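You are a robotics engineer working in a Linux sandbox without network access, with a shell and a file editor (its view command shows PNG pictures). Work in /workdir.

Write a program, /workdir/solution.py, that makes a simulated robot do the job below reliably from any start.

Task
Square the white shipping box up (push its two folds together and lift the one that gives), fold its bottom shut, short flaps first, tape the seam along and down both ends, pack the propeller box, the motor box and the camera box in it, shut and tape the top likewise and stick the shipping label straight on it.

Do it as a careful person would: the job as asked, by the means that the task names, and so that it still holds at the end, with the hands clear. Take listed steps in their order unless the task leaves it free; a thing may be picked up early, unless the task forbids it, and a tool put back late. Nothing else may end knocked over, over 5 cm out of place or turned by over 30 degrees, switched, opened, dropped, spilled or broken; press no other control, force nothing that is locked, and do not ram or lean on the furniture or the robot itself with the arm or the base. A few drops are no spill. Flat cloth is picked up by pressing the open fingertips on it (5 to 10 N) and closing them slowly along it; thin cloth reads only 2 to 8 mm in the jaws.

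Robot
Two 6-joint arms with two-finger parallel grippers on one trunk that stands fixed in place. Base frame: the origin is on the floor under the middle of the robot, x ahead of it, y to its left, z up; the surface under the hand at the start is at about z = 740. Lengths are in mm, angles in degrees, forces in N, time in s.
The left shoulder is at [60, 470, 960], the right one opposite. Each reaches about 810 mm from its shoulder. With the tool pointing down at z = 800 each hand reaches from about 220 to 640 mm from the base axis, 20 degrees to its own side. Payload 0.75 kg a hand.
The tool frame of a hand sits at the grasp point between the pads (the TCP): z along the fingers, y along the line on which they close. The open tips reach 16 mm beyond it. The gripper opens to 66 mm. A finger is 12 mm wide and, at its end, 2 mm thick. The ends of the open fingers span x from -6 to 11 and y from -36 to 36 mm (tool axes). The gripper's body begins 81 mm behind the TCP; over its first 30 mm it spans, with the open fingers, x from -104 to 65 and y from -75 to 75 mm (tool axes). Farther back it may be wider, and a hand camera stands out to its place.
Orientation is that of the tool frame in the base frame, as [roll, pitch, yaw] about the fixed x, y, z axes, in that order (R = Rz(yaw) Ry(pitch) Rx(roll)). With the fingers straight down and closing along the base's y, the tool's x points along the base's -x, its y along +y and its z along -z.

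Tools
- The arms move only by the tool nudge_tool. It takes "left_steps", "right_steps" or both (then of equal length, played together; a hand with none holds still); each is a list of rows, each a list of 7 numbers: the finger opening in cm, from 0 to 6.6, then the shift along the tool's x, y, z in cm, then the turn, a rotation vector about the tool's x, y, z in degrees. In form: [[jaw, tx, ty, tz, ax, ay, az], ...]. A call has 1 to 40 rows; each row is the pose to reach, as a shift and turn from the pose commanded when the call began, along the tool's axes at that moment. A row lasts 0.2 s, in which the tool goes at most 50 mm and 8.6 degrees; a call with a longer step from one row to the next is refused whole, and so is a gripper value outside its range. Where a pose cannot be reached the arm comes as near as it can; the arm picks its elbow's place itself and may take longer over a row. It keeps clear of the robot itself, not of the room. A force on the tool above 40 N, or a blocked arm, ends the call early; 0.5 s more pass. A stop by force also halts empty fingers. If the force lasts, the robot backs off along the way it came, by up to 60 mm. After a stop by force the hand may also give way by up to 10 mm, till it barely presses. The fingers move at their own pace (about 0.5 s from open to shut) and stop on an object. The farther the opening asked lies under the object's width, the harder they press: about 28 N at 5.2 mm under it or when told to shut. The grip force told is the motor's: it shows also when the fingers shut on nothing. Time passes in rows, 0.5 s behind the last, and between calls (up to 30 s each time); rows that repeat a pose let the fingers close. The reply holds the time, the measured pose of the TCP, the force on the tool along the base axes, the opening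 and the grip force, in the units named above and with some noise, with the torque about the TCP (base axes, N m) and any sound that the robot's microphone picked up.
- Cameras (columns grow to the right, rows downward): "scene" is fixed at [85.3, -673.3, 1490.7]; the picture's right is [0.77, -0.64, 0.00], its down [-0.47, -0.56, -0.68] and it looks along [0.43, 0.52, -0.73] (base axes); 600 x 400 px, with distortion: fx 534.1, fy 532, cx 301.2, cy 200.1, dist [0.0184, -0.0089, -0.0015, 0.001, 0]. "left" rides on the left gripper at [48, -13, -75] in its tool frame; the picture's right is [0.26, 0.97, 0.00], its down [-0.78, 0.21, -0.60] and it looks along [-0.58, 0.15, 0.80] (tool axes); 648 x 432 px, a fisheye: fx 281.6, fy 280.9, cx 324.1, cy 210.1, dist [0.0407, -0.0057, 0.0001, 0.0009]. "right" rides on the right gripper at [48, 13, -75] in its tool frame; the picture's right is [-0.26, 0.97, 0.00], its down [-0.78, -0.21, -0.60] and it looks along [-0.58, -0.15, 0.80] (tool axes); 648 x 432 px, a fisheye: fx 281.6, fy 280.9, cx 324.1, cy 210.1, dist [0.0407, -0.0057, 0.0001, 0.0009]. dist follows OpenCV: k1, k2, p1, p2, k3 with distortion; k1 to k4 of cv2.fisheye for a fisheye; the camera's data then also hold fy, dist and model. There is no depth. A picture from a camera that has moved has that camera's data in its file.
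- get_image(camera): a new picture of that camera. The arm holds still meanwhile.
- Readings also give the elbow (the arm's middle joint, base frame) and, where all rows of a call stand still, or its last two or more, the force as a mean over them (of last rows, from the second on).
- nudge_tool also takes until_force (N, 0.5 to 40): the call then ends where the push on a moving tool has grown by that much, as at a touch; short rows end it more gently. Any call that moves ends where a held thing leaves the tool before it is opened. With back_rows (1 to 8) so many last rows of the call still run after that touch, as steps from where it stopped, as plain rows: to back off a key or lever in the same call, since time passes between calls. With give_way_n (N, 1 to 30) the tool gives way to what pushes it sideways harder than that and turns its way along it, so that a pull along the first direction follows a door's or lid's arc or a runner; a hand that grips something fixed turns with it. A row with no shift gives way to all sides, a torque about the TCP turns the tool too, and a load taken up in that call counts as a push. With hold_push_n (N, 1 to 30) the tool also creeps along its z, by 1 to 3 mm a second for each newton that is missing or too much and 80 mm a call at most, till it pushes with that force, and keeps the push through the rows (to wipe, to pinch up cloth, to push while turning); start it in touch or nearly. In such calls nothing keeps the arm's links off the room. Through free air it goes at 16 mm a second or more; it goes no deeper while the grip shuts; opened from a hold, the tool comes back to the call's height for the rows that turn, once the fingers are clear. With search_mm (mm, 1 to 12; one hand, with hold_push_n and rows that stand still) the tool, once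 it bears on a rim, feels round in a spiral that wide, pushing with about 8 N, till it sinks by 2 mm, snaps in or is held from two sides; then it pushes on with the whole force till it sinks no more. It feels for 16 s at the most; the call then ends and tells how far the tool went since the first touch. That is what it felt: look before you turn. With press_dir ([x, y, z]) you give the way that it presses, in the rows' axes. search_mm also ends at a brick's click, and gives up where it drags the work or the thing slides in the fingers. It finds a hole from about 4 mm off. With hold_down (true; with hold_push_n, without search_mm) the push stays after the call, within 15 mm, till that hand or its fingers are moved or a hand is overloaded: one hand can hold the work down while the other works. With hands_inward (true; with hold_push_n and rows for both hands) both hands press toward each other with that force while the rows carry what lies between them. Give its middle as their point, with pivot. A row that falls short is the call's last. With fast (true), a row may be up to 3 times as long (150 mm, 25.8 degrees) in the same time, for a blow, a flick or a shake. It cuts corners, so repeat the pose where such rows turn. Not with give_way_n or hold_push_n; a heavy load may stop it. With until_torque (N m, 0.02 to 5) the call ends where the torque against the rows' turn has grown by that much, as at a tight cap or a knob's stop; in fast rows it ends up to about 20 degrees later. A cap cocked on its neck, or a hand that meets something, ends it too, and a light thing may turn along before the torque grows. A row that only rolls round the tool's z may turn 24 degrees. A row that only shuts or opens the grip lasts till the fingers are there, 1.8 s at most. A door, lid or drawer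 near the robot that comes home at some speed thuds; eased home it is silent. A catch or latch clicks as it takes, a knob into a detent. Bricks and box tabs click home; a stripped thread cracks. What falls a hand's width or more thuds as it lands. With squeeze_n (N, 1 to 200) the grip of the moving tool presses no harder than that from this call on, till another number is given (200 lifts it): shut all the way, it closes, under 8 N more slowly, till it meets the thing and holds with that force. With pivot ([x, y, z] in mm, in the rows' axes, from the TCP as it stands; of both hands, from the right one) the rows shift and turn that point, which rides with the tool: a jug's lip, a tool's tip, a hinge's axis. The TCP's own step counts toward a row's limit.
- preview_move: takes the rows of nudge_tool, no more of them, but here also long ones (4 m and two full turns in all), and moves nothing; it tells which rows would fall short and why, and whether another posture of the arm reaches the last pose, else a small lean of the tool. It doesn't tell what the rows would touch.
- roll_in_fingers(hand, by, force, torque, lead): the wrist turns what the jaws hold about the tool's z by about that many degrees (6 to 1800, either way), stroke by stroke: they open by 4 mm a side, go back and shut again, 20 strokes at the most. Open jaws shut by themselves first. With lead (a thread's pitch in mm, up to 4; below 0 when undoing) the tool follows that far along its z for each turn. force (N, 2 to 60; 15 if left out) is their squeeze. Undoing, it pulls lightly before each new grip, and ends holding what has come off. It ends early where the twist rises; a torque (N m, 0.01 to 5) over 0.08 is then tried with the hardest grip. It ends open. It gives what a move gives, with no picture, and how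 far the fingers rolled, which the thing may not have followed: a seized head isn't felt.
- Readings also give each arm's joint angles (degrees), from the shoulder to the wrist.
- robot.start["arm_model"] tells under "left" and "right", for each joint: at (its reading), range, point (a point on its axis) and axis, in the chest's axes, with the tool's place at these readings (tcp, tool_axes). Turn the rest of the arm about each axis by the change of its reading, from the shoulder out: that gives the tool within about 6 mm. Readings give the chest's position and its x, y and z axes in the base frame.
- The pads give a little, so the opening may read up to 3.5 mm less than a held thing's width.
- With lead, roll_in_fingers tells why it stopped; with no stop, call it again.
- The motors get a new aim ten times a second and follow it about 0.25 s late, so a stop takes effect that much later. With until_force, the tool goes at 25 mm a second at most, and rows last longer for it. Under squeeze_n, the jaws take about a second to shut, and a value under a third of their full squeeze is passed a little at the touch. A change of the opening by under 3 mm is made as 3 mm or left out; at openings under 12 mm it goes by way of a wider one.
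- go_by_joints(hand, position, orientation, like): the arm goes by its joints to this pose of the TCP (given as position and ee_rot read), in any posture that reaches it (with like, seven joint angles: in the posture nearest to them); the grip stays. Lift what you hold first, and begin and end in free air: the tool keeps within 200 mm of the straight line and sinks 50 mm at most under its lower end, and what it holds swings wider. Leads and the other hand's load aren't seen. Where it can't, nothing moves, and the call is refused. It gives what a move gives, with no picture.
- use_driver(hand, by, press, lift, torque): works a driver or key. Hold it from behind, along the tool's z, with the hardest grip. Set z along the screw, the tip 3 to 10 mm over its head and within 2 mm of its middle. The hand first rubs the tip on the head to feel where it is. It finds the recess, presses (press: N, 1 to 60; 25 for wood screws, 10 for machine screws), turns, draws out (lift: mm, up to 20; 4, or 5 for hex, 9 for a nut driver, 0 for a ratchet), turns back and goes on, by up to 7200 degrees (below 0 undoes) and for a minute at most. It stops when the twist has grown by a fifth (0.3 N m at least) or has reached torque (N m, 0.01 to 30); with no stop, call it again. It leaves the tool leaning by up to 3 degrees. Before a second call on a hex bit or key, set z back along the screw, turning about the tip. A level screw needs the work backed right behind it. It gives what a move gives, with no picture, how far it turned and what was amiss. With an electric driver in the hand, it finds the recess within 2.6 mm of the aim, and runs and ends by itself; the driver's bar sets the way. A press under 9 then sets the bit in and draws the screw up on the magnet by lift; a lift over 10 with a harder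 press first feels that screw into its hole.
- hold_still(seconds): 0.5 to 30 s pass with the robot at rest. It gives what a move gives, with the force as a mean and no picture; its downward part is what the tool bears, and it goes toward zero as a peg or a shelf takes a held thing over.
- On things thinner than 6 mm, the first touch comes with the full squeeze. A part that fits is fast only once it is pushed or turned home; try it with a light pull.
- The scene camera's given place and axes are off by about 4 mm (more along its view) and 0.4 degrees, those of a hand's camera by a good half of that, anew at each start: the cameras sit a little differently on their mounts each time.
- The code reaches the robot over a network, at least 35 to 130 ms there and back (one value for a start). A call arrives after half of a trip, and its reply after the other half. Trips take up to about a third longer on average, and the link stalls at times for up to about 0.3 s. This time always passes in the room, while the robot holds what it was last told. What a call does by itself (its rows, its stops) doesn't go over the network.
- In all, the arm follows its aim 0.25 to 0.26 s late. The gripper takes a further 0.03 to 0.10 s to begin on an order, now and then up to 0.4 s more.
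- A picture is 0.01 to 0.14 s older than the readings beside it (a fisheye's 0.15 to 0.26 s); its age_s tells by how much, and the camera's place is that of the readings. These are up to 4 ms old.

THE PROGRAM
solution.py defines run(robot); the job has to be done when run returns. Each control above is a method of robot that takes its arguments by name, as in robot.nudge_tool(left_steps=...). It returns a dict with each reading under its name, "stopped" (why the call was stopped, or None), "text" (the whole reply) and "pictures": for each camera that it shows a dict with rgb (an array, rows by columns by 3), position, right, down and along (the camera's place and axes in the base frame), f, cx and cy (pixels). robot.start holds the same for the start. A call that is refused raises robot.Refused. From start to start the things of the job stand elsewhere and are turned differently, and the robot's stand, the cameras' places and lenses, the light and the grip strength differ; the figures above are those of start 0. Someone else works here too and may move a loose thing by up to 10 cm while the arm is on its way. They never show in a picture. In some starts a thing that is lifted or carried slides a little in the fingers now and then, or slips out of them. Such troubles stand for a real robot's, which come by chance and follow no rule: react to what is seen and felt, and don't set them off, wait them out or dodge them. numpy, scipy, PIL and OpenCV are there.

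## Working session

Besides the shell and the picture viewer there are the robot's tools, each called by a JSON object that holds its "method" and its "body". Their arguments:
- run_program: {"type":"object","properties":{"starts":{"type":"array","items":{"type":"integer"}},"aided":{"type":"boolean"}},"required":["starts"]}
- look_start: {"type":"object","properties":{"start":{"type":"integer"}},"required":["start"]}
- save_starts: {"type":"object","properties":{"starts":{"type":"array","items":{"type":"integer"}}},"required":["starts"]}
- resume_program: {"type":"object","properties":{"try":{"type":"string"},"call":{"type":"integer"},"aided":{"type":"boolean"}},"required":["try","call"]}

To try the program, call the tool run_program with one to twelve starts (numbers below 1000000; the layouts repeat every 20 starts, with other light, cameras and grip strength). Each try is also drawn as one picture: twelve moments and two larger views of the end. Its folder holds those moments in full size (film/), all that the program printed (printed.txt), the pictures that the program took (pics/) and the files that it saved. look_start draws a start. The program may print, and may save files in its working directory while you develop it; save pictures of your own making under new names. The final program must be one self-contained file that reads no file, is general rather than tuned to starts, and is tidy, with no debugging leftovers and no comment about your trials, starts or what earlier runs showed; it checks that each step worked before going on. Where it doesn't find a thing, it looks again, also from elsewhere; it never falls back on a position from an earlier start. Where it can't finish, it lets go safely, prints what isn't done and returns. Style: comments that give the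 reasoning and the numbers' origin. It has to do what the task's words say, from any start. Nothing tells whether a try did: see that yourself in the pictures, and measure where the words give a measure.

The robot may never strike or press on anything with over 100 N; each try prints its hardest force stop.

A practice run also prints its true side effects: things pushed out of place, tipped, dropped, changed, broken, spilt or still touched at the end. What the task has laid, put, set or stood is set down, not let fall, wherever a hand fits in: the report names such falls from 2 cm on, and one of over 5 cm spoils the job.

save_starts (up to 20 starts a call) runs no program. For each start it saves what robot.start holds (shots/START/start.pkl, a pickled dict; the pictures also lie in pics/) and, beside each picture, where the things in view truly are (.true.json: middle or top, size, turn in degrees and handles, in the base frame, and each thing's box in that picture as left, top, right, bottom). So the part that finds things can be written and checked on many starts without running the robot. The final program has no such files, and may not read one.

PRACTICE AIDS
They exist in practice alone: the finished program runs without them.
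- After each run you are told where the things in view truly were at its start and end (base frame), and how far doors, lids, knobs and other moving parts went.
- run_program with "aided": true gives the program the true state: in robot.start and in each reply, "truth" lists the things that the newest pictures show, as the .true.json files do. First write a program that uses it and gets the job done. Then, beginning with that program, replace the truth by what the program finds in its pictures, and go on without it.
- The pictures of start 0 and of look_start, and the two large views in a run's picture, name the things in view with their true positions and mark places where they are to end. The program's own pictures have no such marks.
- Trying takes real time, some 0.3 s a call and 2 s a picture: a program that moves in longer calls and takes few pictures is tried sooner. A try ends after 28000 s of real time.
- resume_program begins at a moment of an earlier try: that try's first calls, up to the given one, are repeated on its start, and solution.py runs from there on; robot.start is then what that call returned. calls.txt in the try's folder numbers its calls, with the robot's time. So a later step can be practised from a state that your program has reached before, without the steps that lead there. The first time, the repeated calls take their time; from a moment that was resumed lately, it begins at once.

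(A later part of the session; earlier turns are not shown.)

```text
truly, at the start (base frame, mm): white shipping box middle [426.0, -163.0, 742.0], turned -102.0 degrees; propeller box middle [340.0, 55.0, 755.0], turned -86.0 degrees; white shipping box inside top [382.0, -153.0, 818.0], turned -102.0 degrees; motor box middle [247.0, -7.0, 760.0], turned 165.0 degrees; camera box middle [247.0, 118.0, 757.0], turned -103.0 degrees; shipping label middle [432.0, 171.0, 815.0], turned -105.0 degrees; label feeder middle [458.0, 164.0, 777.0], turned -105.0 degrees; white shipping box back bottom flap middle [308.0, -291.0, 751.0], turned to 0.0 degrees (shut 90.0, open 0.0); white shipping box back wall middle [395.0, -309.0, 751.0], turned to 178.0 degrees (shut 90.0, open 0.0); white shipping box front bottom flap middle [339.0, -144.0, 742.0], turned to 0.0 degrees (shut 90.0, open 0.0); white shipping box left bottom flap middle [350.0, -111.0, 748.0], turned to 0.0 degrees (shut 90.0, open 0.0); white shipping box left wall middle [433.0, -128.0, 748.0], turned to 2.0 degrees (shut 90.0, open 0.0); white shipping box back top flap middle [482.0, -328.0, 751.0], turned to 0.0 degrees (shut 90.0, open 0.0); white shipping box front top flap middle [513.0, -181.0, 742.0], turned to 0.0 degrees (shut 90.0, open 0.0); white shipping box left top flap middle [516.0, -146.0, 748.0], turned to 0.0 degrees (shut 90.0, open 0.0); green clip-in battery middle [330.0, 447.0, 754.0], turned -90.0 degrees
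truly, at the end (base frame, mm): white shipping box middle [329.0, -155.0, 793.0], turned 125.0 degrees; shipping label middle [415.0, -92.0, 845.0], turned -145.0 degrees; green clip-in battery middle [330.0, 447.0, 754.0], turned -90.0 degrees; nose camera middle [232.0, 480.0, 750.0], turned -90.0 degrees; blue tape gun middle [410.0, -560.0, 769.0], turned 4.0 degrees; purple flight controller middle [230.0, 550.0, 745.0], turned -90.0 degrees; top plate middle [333.0, 540.0, 747.0], turned -90.0 degrees; red trainer propeller middle [481.0, 500.0, 750.0], turned 0.0 degrees; white shipping box left top flap middle [431.0, -169.0, 839.0], turned to 89.8 degrees (shut 90.0, open 0.0); white shipping box front top flap middle [360.0, -133.0, 843.0], turned to 90.1 degrees (shut 90.0, open 0.0); speed controller deck middle [275.0, 660.0, 752.0], turned -90.0 degrees; label feeder middle [458.0, 164.0, 777.0], turned -105.0 degrees; white shipping box left wall middle [454.0, -200.0, 792.0], turned to 87.4 degrees (shut 90.0, open 0.0)
truly, parts that move: white shipping box back bottom flap turns from 90 (shut) to 0 (open) degrees: 0 at the start, -1.7 to 90.4 on the way, 90 at the end; white shipping box back wall turns from 90 (shut) to 0 (open) degrees: 178 at the start, 49.7 to 178 on the way, 92.6 at the end; white shipping box front bottom flap turns from 90 (shut) to 0 (open) degrees: 0 at the start, -1.5 to 90.4 on the way, 90 at the end; white shipping box left bottom flap turns from 90 (shut) to 0 (open) degrees: 0 at the start, -0.2 to 153.8 on the way, 89.7 at the end; white shipping box left wall turns from 90 (shut) to 0 (open) degrees: 2 at the start, 2 to 130.3 on the way, 87.4 at the end; white shipping box back top flap turns from 90 (shut) to 0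 (open) degrees: 0 at the start, -63.2 to 90.3 on the way, 90.1 at the end; white shipping box front top flap turns from 90 (shut) to 0 (open) degrees: 0 at the start, -67.9 to 90.3 on the way, 90.1 at the end; white shipping box left top flap turns from 90 (shut) to 0 (open) degrees: 0 at the start, -0.3 to 152.8 on the way, 89.8 at the end
The box is packed, taped and labelled.

start 153: the program ran to its end; ended at 1372 s after 842 calls; force stops 0; side effects: none; picture: runs/178_start153/film.png
truly, at the start (base frame, mm): white shipping box middle [433.0, -180.0, 742.0], turned -90.0 degrees; propeller box middle [443.0, 55.0, 755.0], turned -88.0 degrees; white shipping box inside top [388.0, -180.0, 818.0], turned -90.0 degrees; motor box middle [368.0, 25.0, 760.0], turned -45.0 degrees; camera box middle [364.0, 189.0, 757.0], turned 174.0 degrees; shipping label middle [565.0, 85.0, 815.0], turned -90.0 degrees; white shipping box left bottom flap middle [348.0, -145.0, 748.0], turned to 0.0 degrees (shut 90.0, open 0.0); white shipping box front bottom flap middle [344.0, -180.0, 742.0], turned to 0.0 degrees (shut 90.0, open 0.0); white shipping box left wall middle [433.0, -145.0, 748.0], turned to 2.0 degrees (shut 90.0, open 0.0); white shipping box back bottom flap middle [344.0, -330.0, 751.0], turned to 0.0 degrees (shut 90.0, open 0.0); white shipping box back wall middle [433.0, -330.0, 751.0], turned to 178.0 degrees (shut 90.0, open 0.0); white shipping box right bottom flap middle [348.0, -365.0, 744.0], turned to -0.0 degrees (shut 90.0, open 0.0); white shipping box left top flap middle [518.0, -145.0, 748.0], turned to 0.0 degrees (shut 90.0, open 0.0); white shipping box front top flap middle [522.0, -180.0, 742.0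], turned to 0.0 degrees (shut 90.0, open 0.0); white shipping box right wall middle [433.0, -365.0, 744.0], turned to 2.0 degrees (shut 90.0, open 0.0); label feeder middle [591.0, 85.0, 777.0], turned -90.0 degrees
truly, at the end (base frame, mm): white shipping box middle [328.0, -163.0, 792.0], turned 138.0 degrees; shipping label middle [403.0, -82.0, 845.0], turned -131.0 degrees; nose camera middle [332.0, 480.0, 750.0], turned -90.0 degrees; purple flight controller middle [330.0, 550.0, 745.0], turned -90.0 degrees; green clip-in battery middle [430.0, 447.0, 754.0], turned -90.0 degrees; blue tape gun middle [472.0, -563.0, 769.0], turned 11.0 degrees; top plate middle [433.0, 540.0, 747.0], turned -90.0 degrees; white shipping box front top flap middle [354.0, -135.0, 843.0], turned to 90.2 degrees (shut 90.0, open 0.0); white shipping box left top flap middle [433.0, -155.0, 839.0], turned to 89.9 degrees (shut 90.0, open 0.0); speed controller deck middle [375.0, 660.0, 752.0], turned -90.0 degrees
truly, parts that move: white shipping box left bottom flap turns from 90 (shut) to 0 (open) degrees: 0 at the start, -0.5 to 151 on the way, 89.7 at the end; white shipping box front bottom flap turns from 90 (shut) to 0 (open) degrees: 0 at the start, -1.5 to 90.3 on the way, 90 at the end; white shipping box left wall turns from 90 (shut) to 0 (open) degrees: 2 at the start, 2 to 131.5 on the way, 88.7 at the end; white shipping box back bottom flap turns from 90 (shut) to 0 (open) degrees: 0 at the start, -1.5 to 90.3 on the way, 90 at the end; white shipping box back wall turns from 90 (shut) to 0 (open) degrees: 178 at the start, 48.5 to 178 on the way, 91.3 at the end; white shipping box right bottom flap turns from 90 (shut) to 0 (open) degrees: -0 at the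 start, -0.9 to 152.3 on the way, 89.7 at the end; white shipping box left top flap turns from 90 (shut) to 0 (open) degrees: 0 at the start, 0 to 150.6 on the way, 89.9 at the end; white shipping box front top flap turns from 90 (shut) to 0 (open) degrees: 0 at the start, -68 to 90.3 on the way, 90.2 at the end
While trying to pack the camera box: the camera box has left the fingers.
The box is packed, taped and labelled.

start 154: the program ran to its end; ended at 1268 s after 745 calls; force stops 0; side effects: none; picture: runs/178_start154/film.png
truly, at the start (base frame, mm): white shipping box middle [430.0, -138.0, 742.0], turned -109.0 degrees; propeller box middle [443.0, 187.0, 755.0], turned -87.0 degrees; white shipping box inside top [388.0, -123.0, 818.0], turned -109.0 degrees; motor box middle [370.0, 142.0, 760.0], turned -103.0 degrees; camera box middle [352.0, 234.0, 757.0], turned -54.0 degrees; shipping label middle [584.0, 155.0, 815.0], turned -101.0 degrees; white shipping box left bottom flap middle [362.0, -77.0, 748.0], turned to 0.0 degrees (shut 90.0, open 0.0); white shipping box front bottom flap middle [347.0, -109.0, 742.0], turned to 0.0 degrees (shut 90.0, open 0.0); white shipping box back bottom flap middle [297.0, -250.0, 751.0], turned to 0.0 degrees (shut 90.0, open 0.0); white shipping box left wall middle [442.0, -105.0, 748.0], turned to 2.0 degrees (shut 90.0, open 0.0); white shipping box right bottom flap middle [289.0, -285.0, 744.0], turned to -0.0 degrees (shut 90.0, open 0.0); white shipping box back wall middle [381.0, -280.0, 751.0], turned to 178.0 degrees (shut 90.0, open 0.0); white shipping box right wall middle [369.0, -313.0, 744.0], turned to 2.0 degrees (shut 90.0, open 0.0); label feeder middle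 [609.0, 150.0, 777.0], turned -101.0 degrees; white shipping box left top flap middle [522.0, -133.0, 748.0], turned to 0.0 degrees (shut 90.0, open 0.0); white shipping box front top flap middle [514.0, -168.0, 742.0], turned to 0.0 degrees (shut 90.0, open 0.0)
truly, at the end (base frame, mm): white shipping box middle [328.0, -175.0, 793.0], turned 138.0 degrees; shipping label middle [400.0, -99.0, 845.0], turned -132.0 degrees; nose camera middle [332.0, 580.0, 750.0], turned -90.0 degrees; blue tape gun middle [479.0, -512.0, 769.0], turned -3.0 degrees; green clip-in battery middle [430.0, 547.0, 754.0], turned -90.0 degrees; white shipping box front top flap middle [353.0, -146.0, 843.0], turned to 90.2 degrees (shut 90.0, open 0.0); white shipping box left top flap middle [432.0, -167.0, 839.0], turned to 89.9 degrees (shut 90.0, open 0.0); purple flight controller middle [330.0, 650.0, 745.0], turned -90.0 degrees; white shipping box left wall middle [461.0, -191.0, 792.0], turned to 88.2 degrees (shut 90.0, open 0.0)
truly, parts that move: white shipping box left bottom flap turns from 90 (shut) to 0 (open) degrees: 0 at the start, -0.7 to 155.2 on the way, 89.7 at the end; white shipping box front bottom flap turns from 90 (shut) to 0 (open) degrees: 0 at the start, -0.8 to 90.6 on the way, 90 at the end; white shipping box back bottom flap turns from 90 (shut) to 0 (open) degrees: 0 at the start, -1.4 to 90.5 on the way, 90 at the end; white shipping box left wall turns from 90 (shut) to 0 (open) degrees: 2 at the start, 2 to 130.9 on the way, 88.2 at the end; white shipping box right bottom flap turns from 90 (shut) to 0 (open) degrees: -0 at the start, -1.3 to 156.2 on the way, 89.9 at the end; white shipping box back wall turns from 90 (shut) to 0 (open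) degrees: 178 at the start, 49.1 to 178 on the way, 91.8 at the end; white shipping box right wall turns from 90 (shut) to 0 (open) degrees: 2 at the start, 2 to 130.9 on the way, 88.2 at the end; white shipping box left top flap turns from 90 (shut) to 0 (open) degrees: 0 at the start, -0.4 to 154.6 on the way, 89.9 at the end
The box is packed, taped and labelled.

start 155: the program ran to its end; ended at 1291 s after 753 calls; force stops 0; side effects: none; picture: runs/178_start155/film.png
truly, at the start (base frame, mm): white shipping box middle [363.0, -177.0, 742.0], turned -84.0 degrees; propeller box middle [348.0, 50.0, 755.0], turned -148.0 degrees; white shipping box inside top [318.0, -181.0, 818.0], turned -84.0 degrees; motor box middle [378.0, 251.0, 760.0], turned 81.0 degrees; camera box middle [276.0, 218.0, 757.0], turned 157.0 degrees; shipping label middle [519.0, 150.0, 815.0], turned -69.0 degrees; white shipping box left wall middle [359.0, -142.0, 748.0], turned to 2.0 degrees (shut 90.0, open 0.0); white shipping box left bottom flap middle [275.0, -150.0, 748.0], turned to 0.0 degrees (shut 90.0, open 0.0); white shipping box front bottom flap middle [274.0, -186.0, 742.0], turned to 0.0 degrees (shut 90.0, open 0.0); label feeder middle [543.0, 159.0, 777.0], turned -69.0 degrees; white shipping box left top flap middle [444.0, -134.0, 748.0], turned to 0.0 degrees (shut 90.0, open 0.0); white shipping box front top flap middle [451.0, -168.0, 742.0], turned to 0.0 degrees (shut 90.0, open 0.0); white shipping box back wall middle [377.0, -326.0, 751.0], turned to 178.0 degrees (shut 90.0, open 0.0); white shipping box back bottom flap middle [289.0, -335.0, 751.0], turned to 0.0 degrees (shut 90.0, open 0.0); white shipping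 box back top flap middle [466.0, -317.0, 751.0], turned to 0.0 degrees (shut 90.0, open 0.0); leaflet middle [702.0, -156.0, 873.0], turned -85.0 degrees
truly, at the end (base frame, mm): white shipping box middle [347.0, -157.0, 792.0], turned 137.0 degrees; shipping label middle [420.0, -74.0, 845.0], turned -132.0 degrees; nose camera middle [282.0, 530.0, 750.0], turned -90.0 degrees; green clip-in battery middle [380.0, 497.0, 754.0], turned -90.0 degrees; purple flight controller middle [280.0, 600.0, 745.0], turned -90.0 degrees; blue tape gun middle [492.0, -486.0, 769.0], turned 6.0 degrees; top plate middle [383.0, 590.0, 747.0], turned -90.0 degrees; white shipping box front top flap middle [373.0, -129.0, 843.0], turned to 90.2 degrees (shut 90.0, open 0.0); white shipping box left top flap middle [451.0, -150.0, 839.0], turned to 89.9 degrees (shut 90.0, open 0.0); red trainer propeller middle [531.0, 550.0, 750.0], turned 0.0 degrees
truly, parts that move: white shipping box left wall turns from 90 (shut) to 0 (open) degrees: 2 at the start, 2 to 131.2 on the way, 88.1 at the end; white shipping box left bottom flap turns from 90 (shut) to 0 (open) degrees: 0 at the start, -2.3 to 155.3 on the way, 89.7 at the end; white shipping box front bottom flap turns from 90 (shut) to 0 (open) degrees: 0 at the start, -1.5 to 90.4 on the way, 90 at the end; white shipping box left top flap turns from 90 (shut) to 0 (open) degrees: 0 at the start, -0.4 to 144.7 on the way, 89.9 at the end; white shipping box front top flap turns from 90 (shut) to 0 (open) degrees: 0 at the start, -65.9 to 90.3 on the way, 90.2 at the end; white shipping box back wall turns from 90 (shut) to 0 (open) degrees: 178 at the start, 48.8 to 178 on the way, 91.9 at the end; white shipping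 box back bottom flap turns from 90 (shut) to 0 (open) degrees: 0 at the start, -1.6 to 90.4 on the way, 90 at the end; white shipping box back top flap turns from 90 (shut) to 0 (open) degrees: 0 at the start, -64.1 to 90.4 on the way, 90.2 at the end
The box is packed, taped and labelled.

start 156: the program ran to its end; ended at 1369 s after 773 calls; force stops 0; side effects: none; picture: runs/178_start156/film.png
truly, at the start (base frame, mm): white shipping box middle [268.0, -135.0, 742.0], turned -85.0 degrees; propeller box middle [319.0, 203.0, 755.0], turned 20.0 degrees; white shipping box inside top [224.0, -139.0, 818.0], turned -85.0 degrees; motor box middle [366.0, 47.0, 760.0], turned -63.0 degrees; camera box middle [246.0, 84.0, 757.0], turned -117.0 degrees; shipping label middle [539.0, 61.0, 815.0], turned -104.0 degrees; white shipping box left top flap middle [349.0, -91.0, 748.0], turned to 0.0 degrees (shut 90.0, open 0.0); white shipping box left wall middle [265.0, -100.0, 748.0], turned to 2.0 degrees (shut 90.0, open 0.0); white shipping box front top flap middle [356.0, -126.0, 742.0], turned to 0.0 degrees (shut 90.0, open 0.0); white shipping box back wall middle [282.0, -284.0, 751.0], turned to 178.0 degrees (shut 90.0, open 0.0); white shipping box back top flap middle [371.0, -275.0, 751.0], turned to 0.0 degrees (shut 90.0, open 0.0); label feeder middle [564.0, 54.0, 777.0], turned -104.0 degrees; white shipping box left bottom flap middle [180.0, -108.0, 748.0], turned to 0.0 degrees (shut 90.0, open 0.0); white shipping box front bottom flap middle [179.0, -143.0, 742.0], turned to 0.0 degrees (shut 90.0, open 0.0); white shipping box back bottom flap middle [194.0, -292.0, 751.0], turned to 0.0 degrees (shut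 90.0, open 0.0); green clip-in battery middle [330.0, 447.0, 754.0], turned -90.0 degrees
truly, at the end (base frame, mm): white shipping box middle [322.0, -165.0, 793.0], turned 126.0 degrees; shipping label middle [411.0, -99.0, 845.0], turned -143.0 degrees; green clip-in battery middle [330.0, 447.0, 754.0], turned -90.0 degrees; nose camera middle [232.0, 480.0, 750.0], turned -90.0 degrees; blue tape gun middle [374.0, -602.0, 769.0], turned 6.0 degrees; purple flight controller middle [230.0, 550.0, 745.0], turned -90.0 degrees; top plate middle [333.0, 540.0, 747.0], turned -90.0 degrees; red trainer propeller middle [481.0, 500.0, 750.0], turned 0.0 degrees; white shipping box left top flap middle [425.0, -179.0, 839.0], turned to 90.3 degrees (shut 90.0, open 0.0); white shipping box front top flap middle [353.0, -143.0, 843.0], turned to 90.1 degrees (shut 90.0, open 0.0); speed controller deck middle [275.0, 660.0, 752.0], turned -90.0 degrees; white shipping box left wall middle [449.0, -209.0, 792.0], turned to 87.9 degrees (shut 90.0, open 0.0)
truly, parts that move: white shipping box left top flap turns from 90 (shut) to 0 (open) degrees: 0 at the start, -0.4 to 154.2 on the way, 90.3 at the end; white shipping box left wall turns from 90 (shut) to 0 (open) degrees: 2 at the start, 2 to 131.5 on the way, 87.9 at the end; white shipping box front top flap turns from 90 (shut) to 0 (open) degrees: 0 at the start, -64.2 to 90.3 on the way, 90.1 at the end; white shipping box back wall turns from 90 (shut) to 0 (open) degrees: 178 at the start, 48.5 to 178 on the way, 92.1 at the end; white shipping box back top flap turns from 90 (shut) to 0 (open) degrees: 0 at the start, -64.2 to 90.4 on the way, 90.1 at the end; white shipping box left bottom flap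 turns from 90 (shut) to 0 (open) degrees: 0 at the start, -1 to 152.9 on the way, 89.7 at the end; white shipping box front bottom flap turns from 90 (shut) to 0 (open) degrees: 0 at the start, -1.5 to 90.3 on the way, 90 at the end; white shipping box back bottom flap turns from 90 (shut) to 0 (open) degrees: 0 at the start, -1.6 to 90.3 on the way, 90 at the end
The box is packed, taped and labelled.

start 157: the program ran to its end; ended at 1385 s after 778 calls; force stops 0; side effects: none; picture: runs/178_start157/film.png
truly, at the start (base frame, mm): white shipping box middle [424.0, -123.0, 742.0], turned -94.0 degrees; propeller box middle [468.0, 99.0, 755.0], turned -77.0 degrees; white shipping box inside top [379.0, -120.0, 818.0], turned -94.0 degrees; motor box middle [343.0, 87.0, 760.0], turned 97.0 degrees; camera box middle [447.0, 239.0, 757.0], turned 53.0 degrees; shipping label middle [559.0, 136.0, 815.0], turned -85.0 degrees; white shipping box back wall middle [415.0, -273.0, 751.0], turned to 178.0 degrees (shut 90.0, open 0.0); white shipping box back bottom flap middle [326.0, -267.0, 751.0], turned to 0.0 degrees (shut 90.0, open 0.0); white shipping box front bottom flap middle [335.0, -117.0, 742.0], turned to 0.0 degrees (shut 90.0, open 0.0); white shipping box left bottom flap middle [341.0, -83.0, 748.0], turned to 0.0 degrees (shut 90.0, open 0.0); white shipping box left wall middle [426.0, -88.0, 748.0], turned to 2.0 degrees (shut 90.0, open 0.0); white shipping box right bottom flap middle [328.0, -302.0, 744.0], turned to -0.0 degrees (shut 90.0, open 0.0); white shipping box right wall middle [412.0, -308.0, 744.0], turned to 2.0 degrees (shut 90.0, open 0.0); white shipping box back top flap middle [503.0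, -278.0, 751.0], turned to 0.0 degrees (shut 90.0, open 0.0); white shipping box front top flap middle [513.0, -129.0, 742.0], turned to 0.0 degrees (shut 90.0, open 0.0); white shipping box left top flap middle [511.0, -93.0, 748.0], turned to 0.0 degrees (shut 90.0, open 0.0)
truly, at the end (base frame, mm): white shipping box middle [339.0, -167.0, 793.0], turned 139.0 degrees; shipping label middle [410.0, -84.0, 845.0], turned -131.0 degrees; nose camera middle [332.0, 530.0, 750.0], turned -90.0 degrees; blue tape gun middle [456.0, -497.0, 769.0], turned 11.0 degrees; green clip-in battery middle [430.0, 497.0, 754.0], turned -90.0 degrees; purple flight controller middle [330.0, 600.0, 745.0], turned -90.0 degrees; white shipping box front top flap middle [364.0, -138.0, 843.0], turned to 90.2 degrees (shut 90.0, open 0.0); top plate middle [433.0, 590.0, 747.0], turned -90.0 degrees; white shipping box left top flap middle [441.0, -157.0, 838.0], turned to 91.2 degrees (shut 90.0, open 0.0)
truly, parts that move: white shipping box back wall turns from 90 (shut) to 0 (open) degrees: 178 at the start, 48.8 to 178 on the way, 92.5 at the end; white shipping box back bottom flap turns from 90 (shut) to 0 (open) degrees: 0 at the start, -1.7 to 90.3 on the way, 90 at the end; white shipping box front bottom flap turns from 90 (shut) to 0 (open) degrees: 0 at the start, -1.5 to 90.3 on the way, 90 at the end; white shipping box left bottom flap turns from 90 (shut) to 0 (open) degrees: 0 at the start, -0.9 to 152.6 on the way, 89.7 at the end; white shipping box left wall turns from 90 (shut) to 0 (open) degrees: 2 at the start, 2 to 131.2 on the way, 87.5 at the end; white shipping box right bottom flap turns from 90 (shut) to 0 (open) degrees: -0 at the start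, -1.2 to 152 on the way, 89.7 at the end; white shipping box right wall turns from 90 (shut) to 0 (open) degrees: 2 at the start, 2 to 131.2 on the way, 87.5 at the end; white shipping box back top flap turns from 90 (shut) to 0 (open) degrees: 0 at the start, -64.5 to 90.3 on the way, 90.2 at the end
The box is packed, taped and labelled.

start 158: the program ran to its end; ended at 1263 s after 731 calls; force stops 0; side effects: none; picture: runs/178_start158/film.png
truly, at the start (base frame, mm): white shipping box middle [330.0, -228.0, 742.0], turned -108.0 degrees; propeller box middle [343.0, -44.0, 755.0], turned 21.0 degrees; white shipping box inside top [287.0, -214.0, 818.0], turned -108.0 degrees; motor box middle [221.0, -29.0, 760.0], turned 99.0 degrees; camera box middle [371.0, 141.0, 757.0], turned 17.0 degrees; shipping label middle [495.0, 66.0, 815.0], turned -55.0 degrees; white shipping box back top flap middle [368.0, -398.0, 751.0], turned to 0.0 degrees (shut 90.0, open 0.0); white shipping box back wall middle [284.0, -371.0, 751.0], turned to 178.0 degrees (shut 90.0, open 0.0); white shipping box front top flap middle [414.0, -255.0, 742.0], turned to 0.0 degrees (shut 90.0, open 0.0); white shipping box left top flap middle [421.0, -221.0, 748.0], turned to 0.0 degrees (shut 90.0, open 0.0); white shipping box left bottom flap middle [259.0, -168.0, 748.0], turned to 0.0 degrees (shut 90.0, open 0.0); white shipping box left wall middle [340.0, -194.0, 748.0], turned to 2.0 degrees (shut 90.0, open 0.0); white shipping box back bottom flap middle [199.0, -343.0, 751.0], turned to 0.0 degrees (shut 90.0, open 0.0); label feeder middle [516.0, 81.0, 777.0], turned -55.0 degrees; blue tape gun middle [432.0, -593.0, 769.0],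 turned -1.0 degrees; white shipping box front bottom flap middle [245.0, -201.0, 742.0], turned to 0.0 degrees (shut 90.0, open 0.0)
truly, at the end (base frame, mm): white shipping box middle [350.0, -211.0, 793.0], turned 127.0 degrees; shipping label middle [432.0, -143.0, 845.0], turned -143.0 degrees; blue tape gun middle [433.0, -587.0, 769.0], turned 1.0 degrees; white shipping box front top flap middle [380.0, -188.0, 843.0], turned to 90.2 degrees (shut 90.0, open 0.0); white shipping box left top flap middle [452.0, -222.0, 839.0], turned to 90.8 degrees (shut 90.0, open 0.0); white shipping box left wall middle [477.0, -251.0, 792.0], turned to 87.4 degrees (shut 90.0, open 0.0); white shipping box back top flap middle [438.0, -136.0, 843.0], turned to 90.1 degrees (shut 90.0, open 0.0)
truly, parts that move: white shipping box back top flap turns from 90 (shut) to 0 (open) degrees: 0 at the start, -67 to 90.4 on the way, 90.1 at the end; white shipping box back wall turns from 90 (shut) to 0 (open) degrees: 178 at the start, 48.5 to 178 on the way, 92.6 at the end; white shipping box front top flap turns from 90 (shut) to 0 (open) degrees: 0 at the start, -67.3 to 90.3 on the way, 90.2 at the end; white shipping box left top flap turns from 90 (shut) to 0 (open) degrees: 0 at the start, -1 to 154.3 on the way, 90.8 at the end; white shipping box left bottom flap turns from 90 (shut) to 0 (open) degrees: 0 at the start, -1.9 to 155.5 on the way, 89.7 at the end; white shipping box left wall turns from 90 (shut) to 0 (open) degrees: 2 at the start, 2 to 131.5 on the way, 87.4 at the end; white shipping box back bottom flap turns from 90 (shut) to 0 (open) degrees: 0 at the start, -2.1 to 90.4 on the way, 90 at the end; white shipping box front bottom flap turns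 from 90 (shut) to 0 (open) degrees: 0 at the start, -1.5 to 90.4 on the way, 90 at the end
The box is packed, taped and labelled.

start 159: the program ran to its end; ended at 1594 s after 910 calls; force stops 0; side effects: none; picture: runs/178_start159/film.png
truly, at the start (base frame, mm): propeller box middle [526.0, 59.0, 755.0], turned 62.0 degrees; white shipping box inside top [444.0, -234.0, 818.0], turned -82.0 degrees; motor box middle [366.0, -2.0, 760.0], turned -138.0 degrees; camera box middle [384.0, 172.0, 757.0], turned 84.0 degrees; shipping label middle [635.0, 107.0, 815.0], turned -82.0 degrees; white shipping box left bottom flap middle [399.0, -205.0, 748.0], turned to 0.0 degrees (shut 90.0, open 0.0); white shipping box front bottom flap middle [401.0, -240.0, 742.0], turned to 0.0 degrees (shut 90.0, open 0.0); white shipping box left wall middle [483.0, -193.0, 748.0], turned to 2.0 degrees (shut 90.0, open 0.0); white shipping box back bottom flap middle [422.0, -389.0, 751.0], turned to 0.0 degrees (shut 90.0, open 0.0); white shipping box back wall middle [510.0, -376.0, 751.0], turned to 178.0 degrees (shut 90.0, open 0.0); white shipping box right bottom flap middle [431.0, -423.0, 744.0], turned to -0.0 degrees (shut 90.0, open 0.0); white shipping box left top flap middle [567.0, -181.0, 748.0], turned to 0.0 degrees (shut 90.0, open 0.0); white shipping box front top flap middle [576.0, -215.0, 742.0], turned to 0.0 degrees (shut 90.0, open 0.0); white shipping box right wall middle [515.0, -411.0, 744.0], turned to 2.0 degrees (shut 90.0, open 0.0); white shipping box back top flap middle [598.0, -363.0, 751.0], turned to 0.0 degrees (shut 90.0, open 0.0); white shipping box right top flap middle [599.0, -399.0, 744.0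], turned to -0.0 degrees (shut 90.0, open 0.0)
truly, at the end (base frame, mm): white shipping box middle [364.0, -100.0, 793.0], turned 133.0 degrees; shipping label middle [441.0, -25.0, 845.0], turned -137.0 degrees; nose camera middle [382.0, 480.0, 750.0], turned -90.0 degrees; purple flight controller middle [380.0, 550.0, 745.0], turned -90.0 degrees; green clip-in battery middle [480.0, 447.0, 754.0], turned -90.0 degrees; top plate middle [483.0, 540.0, 747.0], turned -90.0 degrees; blue tape gun middle [526.0, -586.0, 769.0], turned 29.0 degrees
truly, parts that move: white shipping box left bottom flap turns from 90 (shut) to 0 (open) degrees: 0 at the start, -0.9 to 156.1 on the way, 89.7 at the end; white shipping box front bottom flap turns from 90 (shut) to 0 (open) degrees: 0 at the start, -0.3 to 90.4 on the way, 90 at the end; white shipping box left wall turns from 90 (shut) to 0 (open) degrees: 2 at the start, 2 to 131.8 on the way, 87.5 at the end; white shipping box back bottom flap turns from 90 (shut) to 0 (open) degrees: 0 at the start, -1.1 to 90.4 on the way, 90 at the end; white shipping box back wall turns from 90 (shut) to 0 (open) degrees: 178 at the start, 48.2 to 178 on the way, 92.5 at the end; white shipping box right bottom flap turns from 90 (shut) to 0 (open) degrees: -0 at the start, -0.7 to 154.9 on the way, 89.8 at the end; white shipping box left top flap turns from 90 (shut) to 0 (open) degrees: 0 at the start, 0 to 152.6 on the way, 90 at the end; white shipping box front top flap turns from 90 (shut) to 0 (open) degrees: 0 at the start, -63.5 to 90.3 on the way, 90.2 at the end
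While trying to square the box: the shipping box seems to have been moved.
The box is packed, taped and labelled.

start 160: the program ran to its end; ended at 1235 s after 707 calls; force stops 0; side effects: none; picture: runs/178_start160/film.png
truly, at the start (base frame, mm): white shipping box middle [444.0, -165.0, 742.0], turned -98.0 degrees; propeller box middle [374.0, 52.0, 755.0], turned -94.0 degrees; white shipping box inside top [400.0, -158.0, 818.0], turned -98.0 degrees; motor box middle [264.0, 161.0, 760.0], turned 46.0 degrees; camera box middle [236.0, -9.0, 757.0], turned -100.0 degrees; shipping label middle [492.0, 113.0, 815.0], turned -78.0 degrees; white shipping box back bottom flap middle [334.0, -300.0, 751.0], turned to 0.0 degrees (shut 90.0, open 0.0); white shipping box front bottom flap middle [357.0, -152.0, 742.0], turned to 0.0 degrees (shut 90.0, open 0.0); white shipping box left bottom flap middle [366.0, -117.0, 748.0], turned to 0.0 degrees (shut 90.0, open 0.0); white shipping box back wall middle [422.0, -313.0, 751.0], turned to 178.0 degrees (shut 90.0, open 0.0); white shipping box left wall middle [450.0, -130.0, 748.0], turned to 2.0 degrees (shut 90.0, open 0.0); label feeder middle [518.0, 119.0, 777.0], turned -78.0 degrees; white shipping box back top flap middle [510.0, -326.0, 751.0], turned to 0.0 degrees (shut 90.0, open 0.0); white shipping box front top flap middle [532.0, -178.0, 742.0], turned to 0.0 degrees (shut 90.0, open 0.0); white shipping box left top flap middle [534.0, -143.0, 748.0], turned to 0.0 degrees (shut 90.0, open 0.0); leaflet middle [680.0, -192.0, 873.0], turned -100.0 degrees
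truly, at the end (base frame, mm): white shipping box middle [349.0, -153.0, 792.0], turned 138.0 degrees; shipping label middle [425.0, -72.0, 845.0], turned -129.0 degrees; nose camera middle [232.0, 480.0, 750.0], turned -90.0 degrees; green clip-in battery middle [330.0, 447.0, 754.0], turned -90.0 degrees; blue tape gun middle [430.0, -530.0, 769.0], turned 6.0 degrees; purple flight controller middle [230.0, 550.0, 745.0], turned -90.0 degrees; top plate middle [333.0, 540.0, 747.0], turned -90.0 degrees; red trainer propeller middle [481.0, 500.0, 750.0], turned 0.0 degrees; speed controller deck middle [275.0, 660.0, 752.0], turned -90.0 degrees; white shipping box front top flap middle [375.0, -125.0, 843.0], turned to 90.2 degrees (shut 90.0, open 0.0); white shipping box left top flap middle [453.0, -145.0, 839.0], turned to 89.9 degrees (shut 90.0, open 0.0)
truly, parts that move: white shipping box back bottom flap turns from 90 (shut) to 0 (open) degrees: 0 at the start, -1.8 to 90.4 on the way, 90 at the end; white shipping box front bottom flap turns from 90 (shut) to 0 (open) degrees: 0 at the start, -1.5 to 90.3 on the way, 90 at the end; white shipping box left bottom flap turns from 90 (shut) to 0 (open) degrees: 0 at the start, -0.4 to 153 on the way, 89.7 at the end; white shipping box back wall turns from 90 (shut) to 0 (open) degrees: 178 at the start, 49.4 to 178 on the way, 91.5 at the end; white shipping box left wall turns from 90 (shut) to 0 (open) degrees: 2 at the start, 2 to 130.6 on the way, 88.5 at the end; white shipping box back top flap turns from 90 (shut) to 0 (open) degrees: 0 at the start, -61.8 to 90.3 on the way, 90.2 at the end; white shipping box front top flap turns from 90 (shut) to 0 (open) degrees: 0 at the start, -67.2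 to 90.3 on the way, 90.2 at the end; white shipping box left top flap turns from 90 (shut) to 0 (open) degrees: 0 at the start, 0 to 144.9 on the way, 89.9 at the end
The box is packed, taped and labelled.
```

```bash
cd /workdir; cp -r final final_bak25; ls runs/178_start160 runs/178_start160/film | head -50; grep -h "^ *tape [#+.]" runs/17[258]_*/out.txt | awk '{print $2,$3,$4}' | sort | uniq -c | sort -rn
```

```text
runs/178_start160:
calls.txt
cams.pkl
film
film.png
out.txt
pics
printed.txt
solution.py
start.pkl
state150.pkl
state166.pkl
state186.pkl
state226.pkl
state244.pkl
state324.pkl
state361.pkl
state396.pkl
state423.pkl
state452.pkl
state477.pkl
state51.pkl
state518.pkl
state536.pkl
state618.pkl
state674.pkl
state76.pkl

runs/178_start160/film:
00_0s.png
01_84s.png
02_206s.png
03_364s.png
04_481s.png
05_662s.png
06_741s.png
07_886s.png
08_938s.png
09_1075s.png
10_1137s.png
11_1235s.png
     21 ############### ############### #####################################
     15 ############... ###########.... #####################################
     11 +############## ############### #####################################
      5 +###########... ###########.... #####################################
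      5 ###########.... ###########.... #####################################
      1 +##########.... ###########.... #####################################
      1 +##########+... ###............ #####################################
      1 +##########+... ###########.... #####################################
      1 +###########... ##########..... #####################################
      1 ###########.... ###########+... #####################################
      1 ###########+... ###########.... #####################################
      1 ############... ##########..... #####################################
      1 ############... ############... #####################################
```

View /workdir/runs/178_start160/film.png

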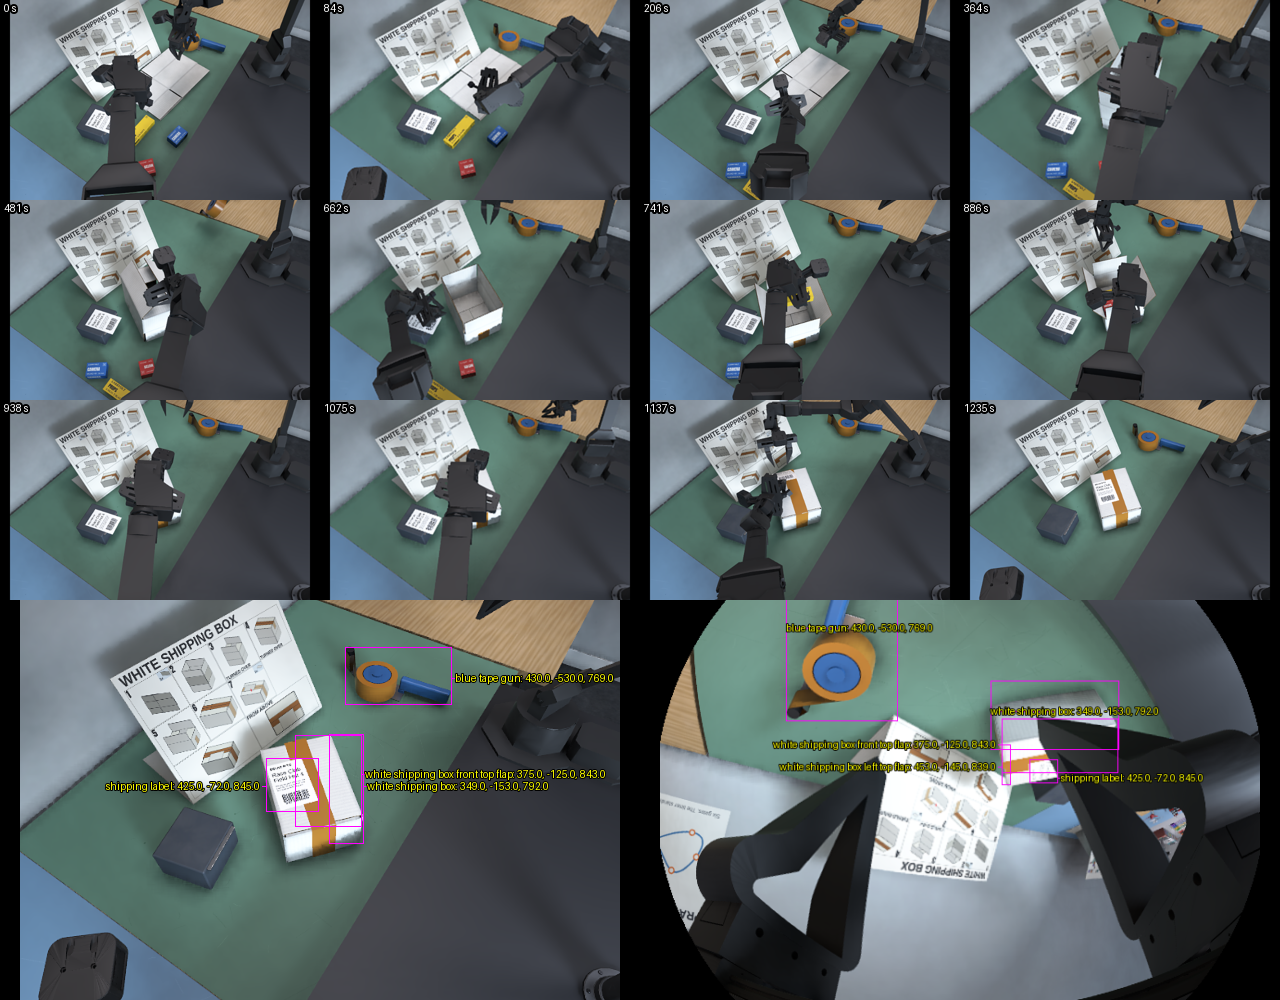

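```bash
cd /workdir && cat b.sh && ./b.sh final/*.py && wc solution.py && grep -n -i -E "trial|debug|TODO|XXX|open\(|pickle|truth|earlier run|practice|\bstart [0-9]|np\.load|imwrite|imread" solution.py | head -30; awk 'length>130' solution.py | wc -l; python3 -m pyflakes solution.py 2>&1 | head
```

```text
#!/bin/bash
cd /workdir; cat "$@" > solution.py; python3 -m py_compile solution.py && echo built $(wc -l < solution.py)
built 2567
  2567  16307 125835 solution.py
470:    """The robot keeps clear of its body by its readings, so that has to hold both as read and in truth."""
37
python3.13: No module named pyflakes
```

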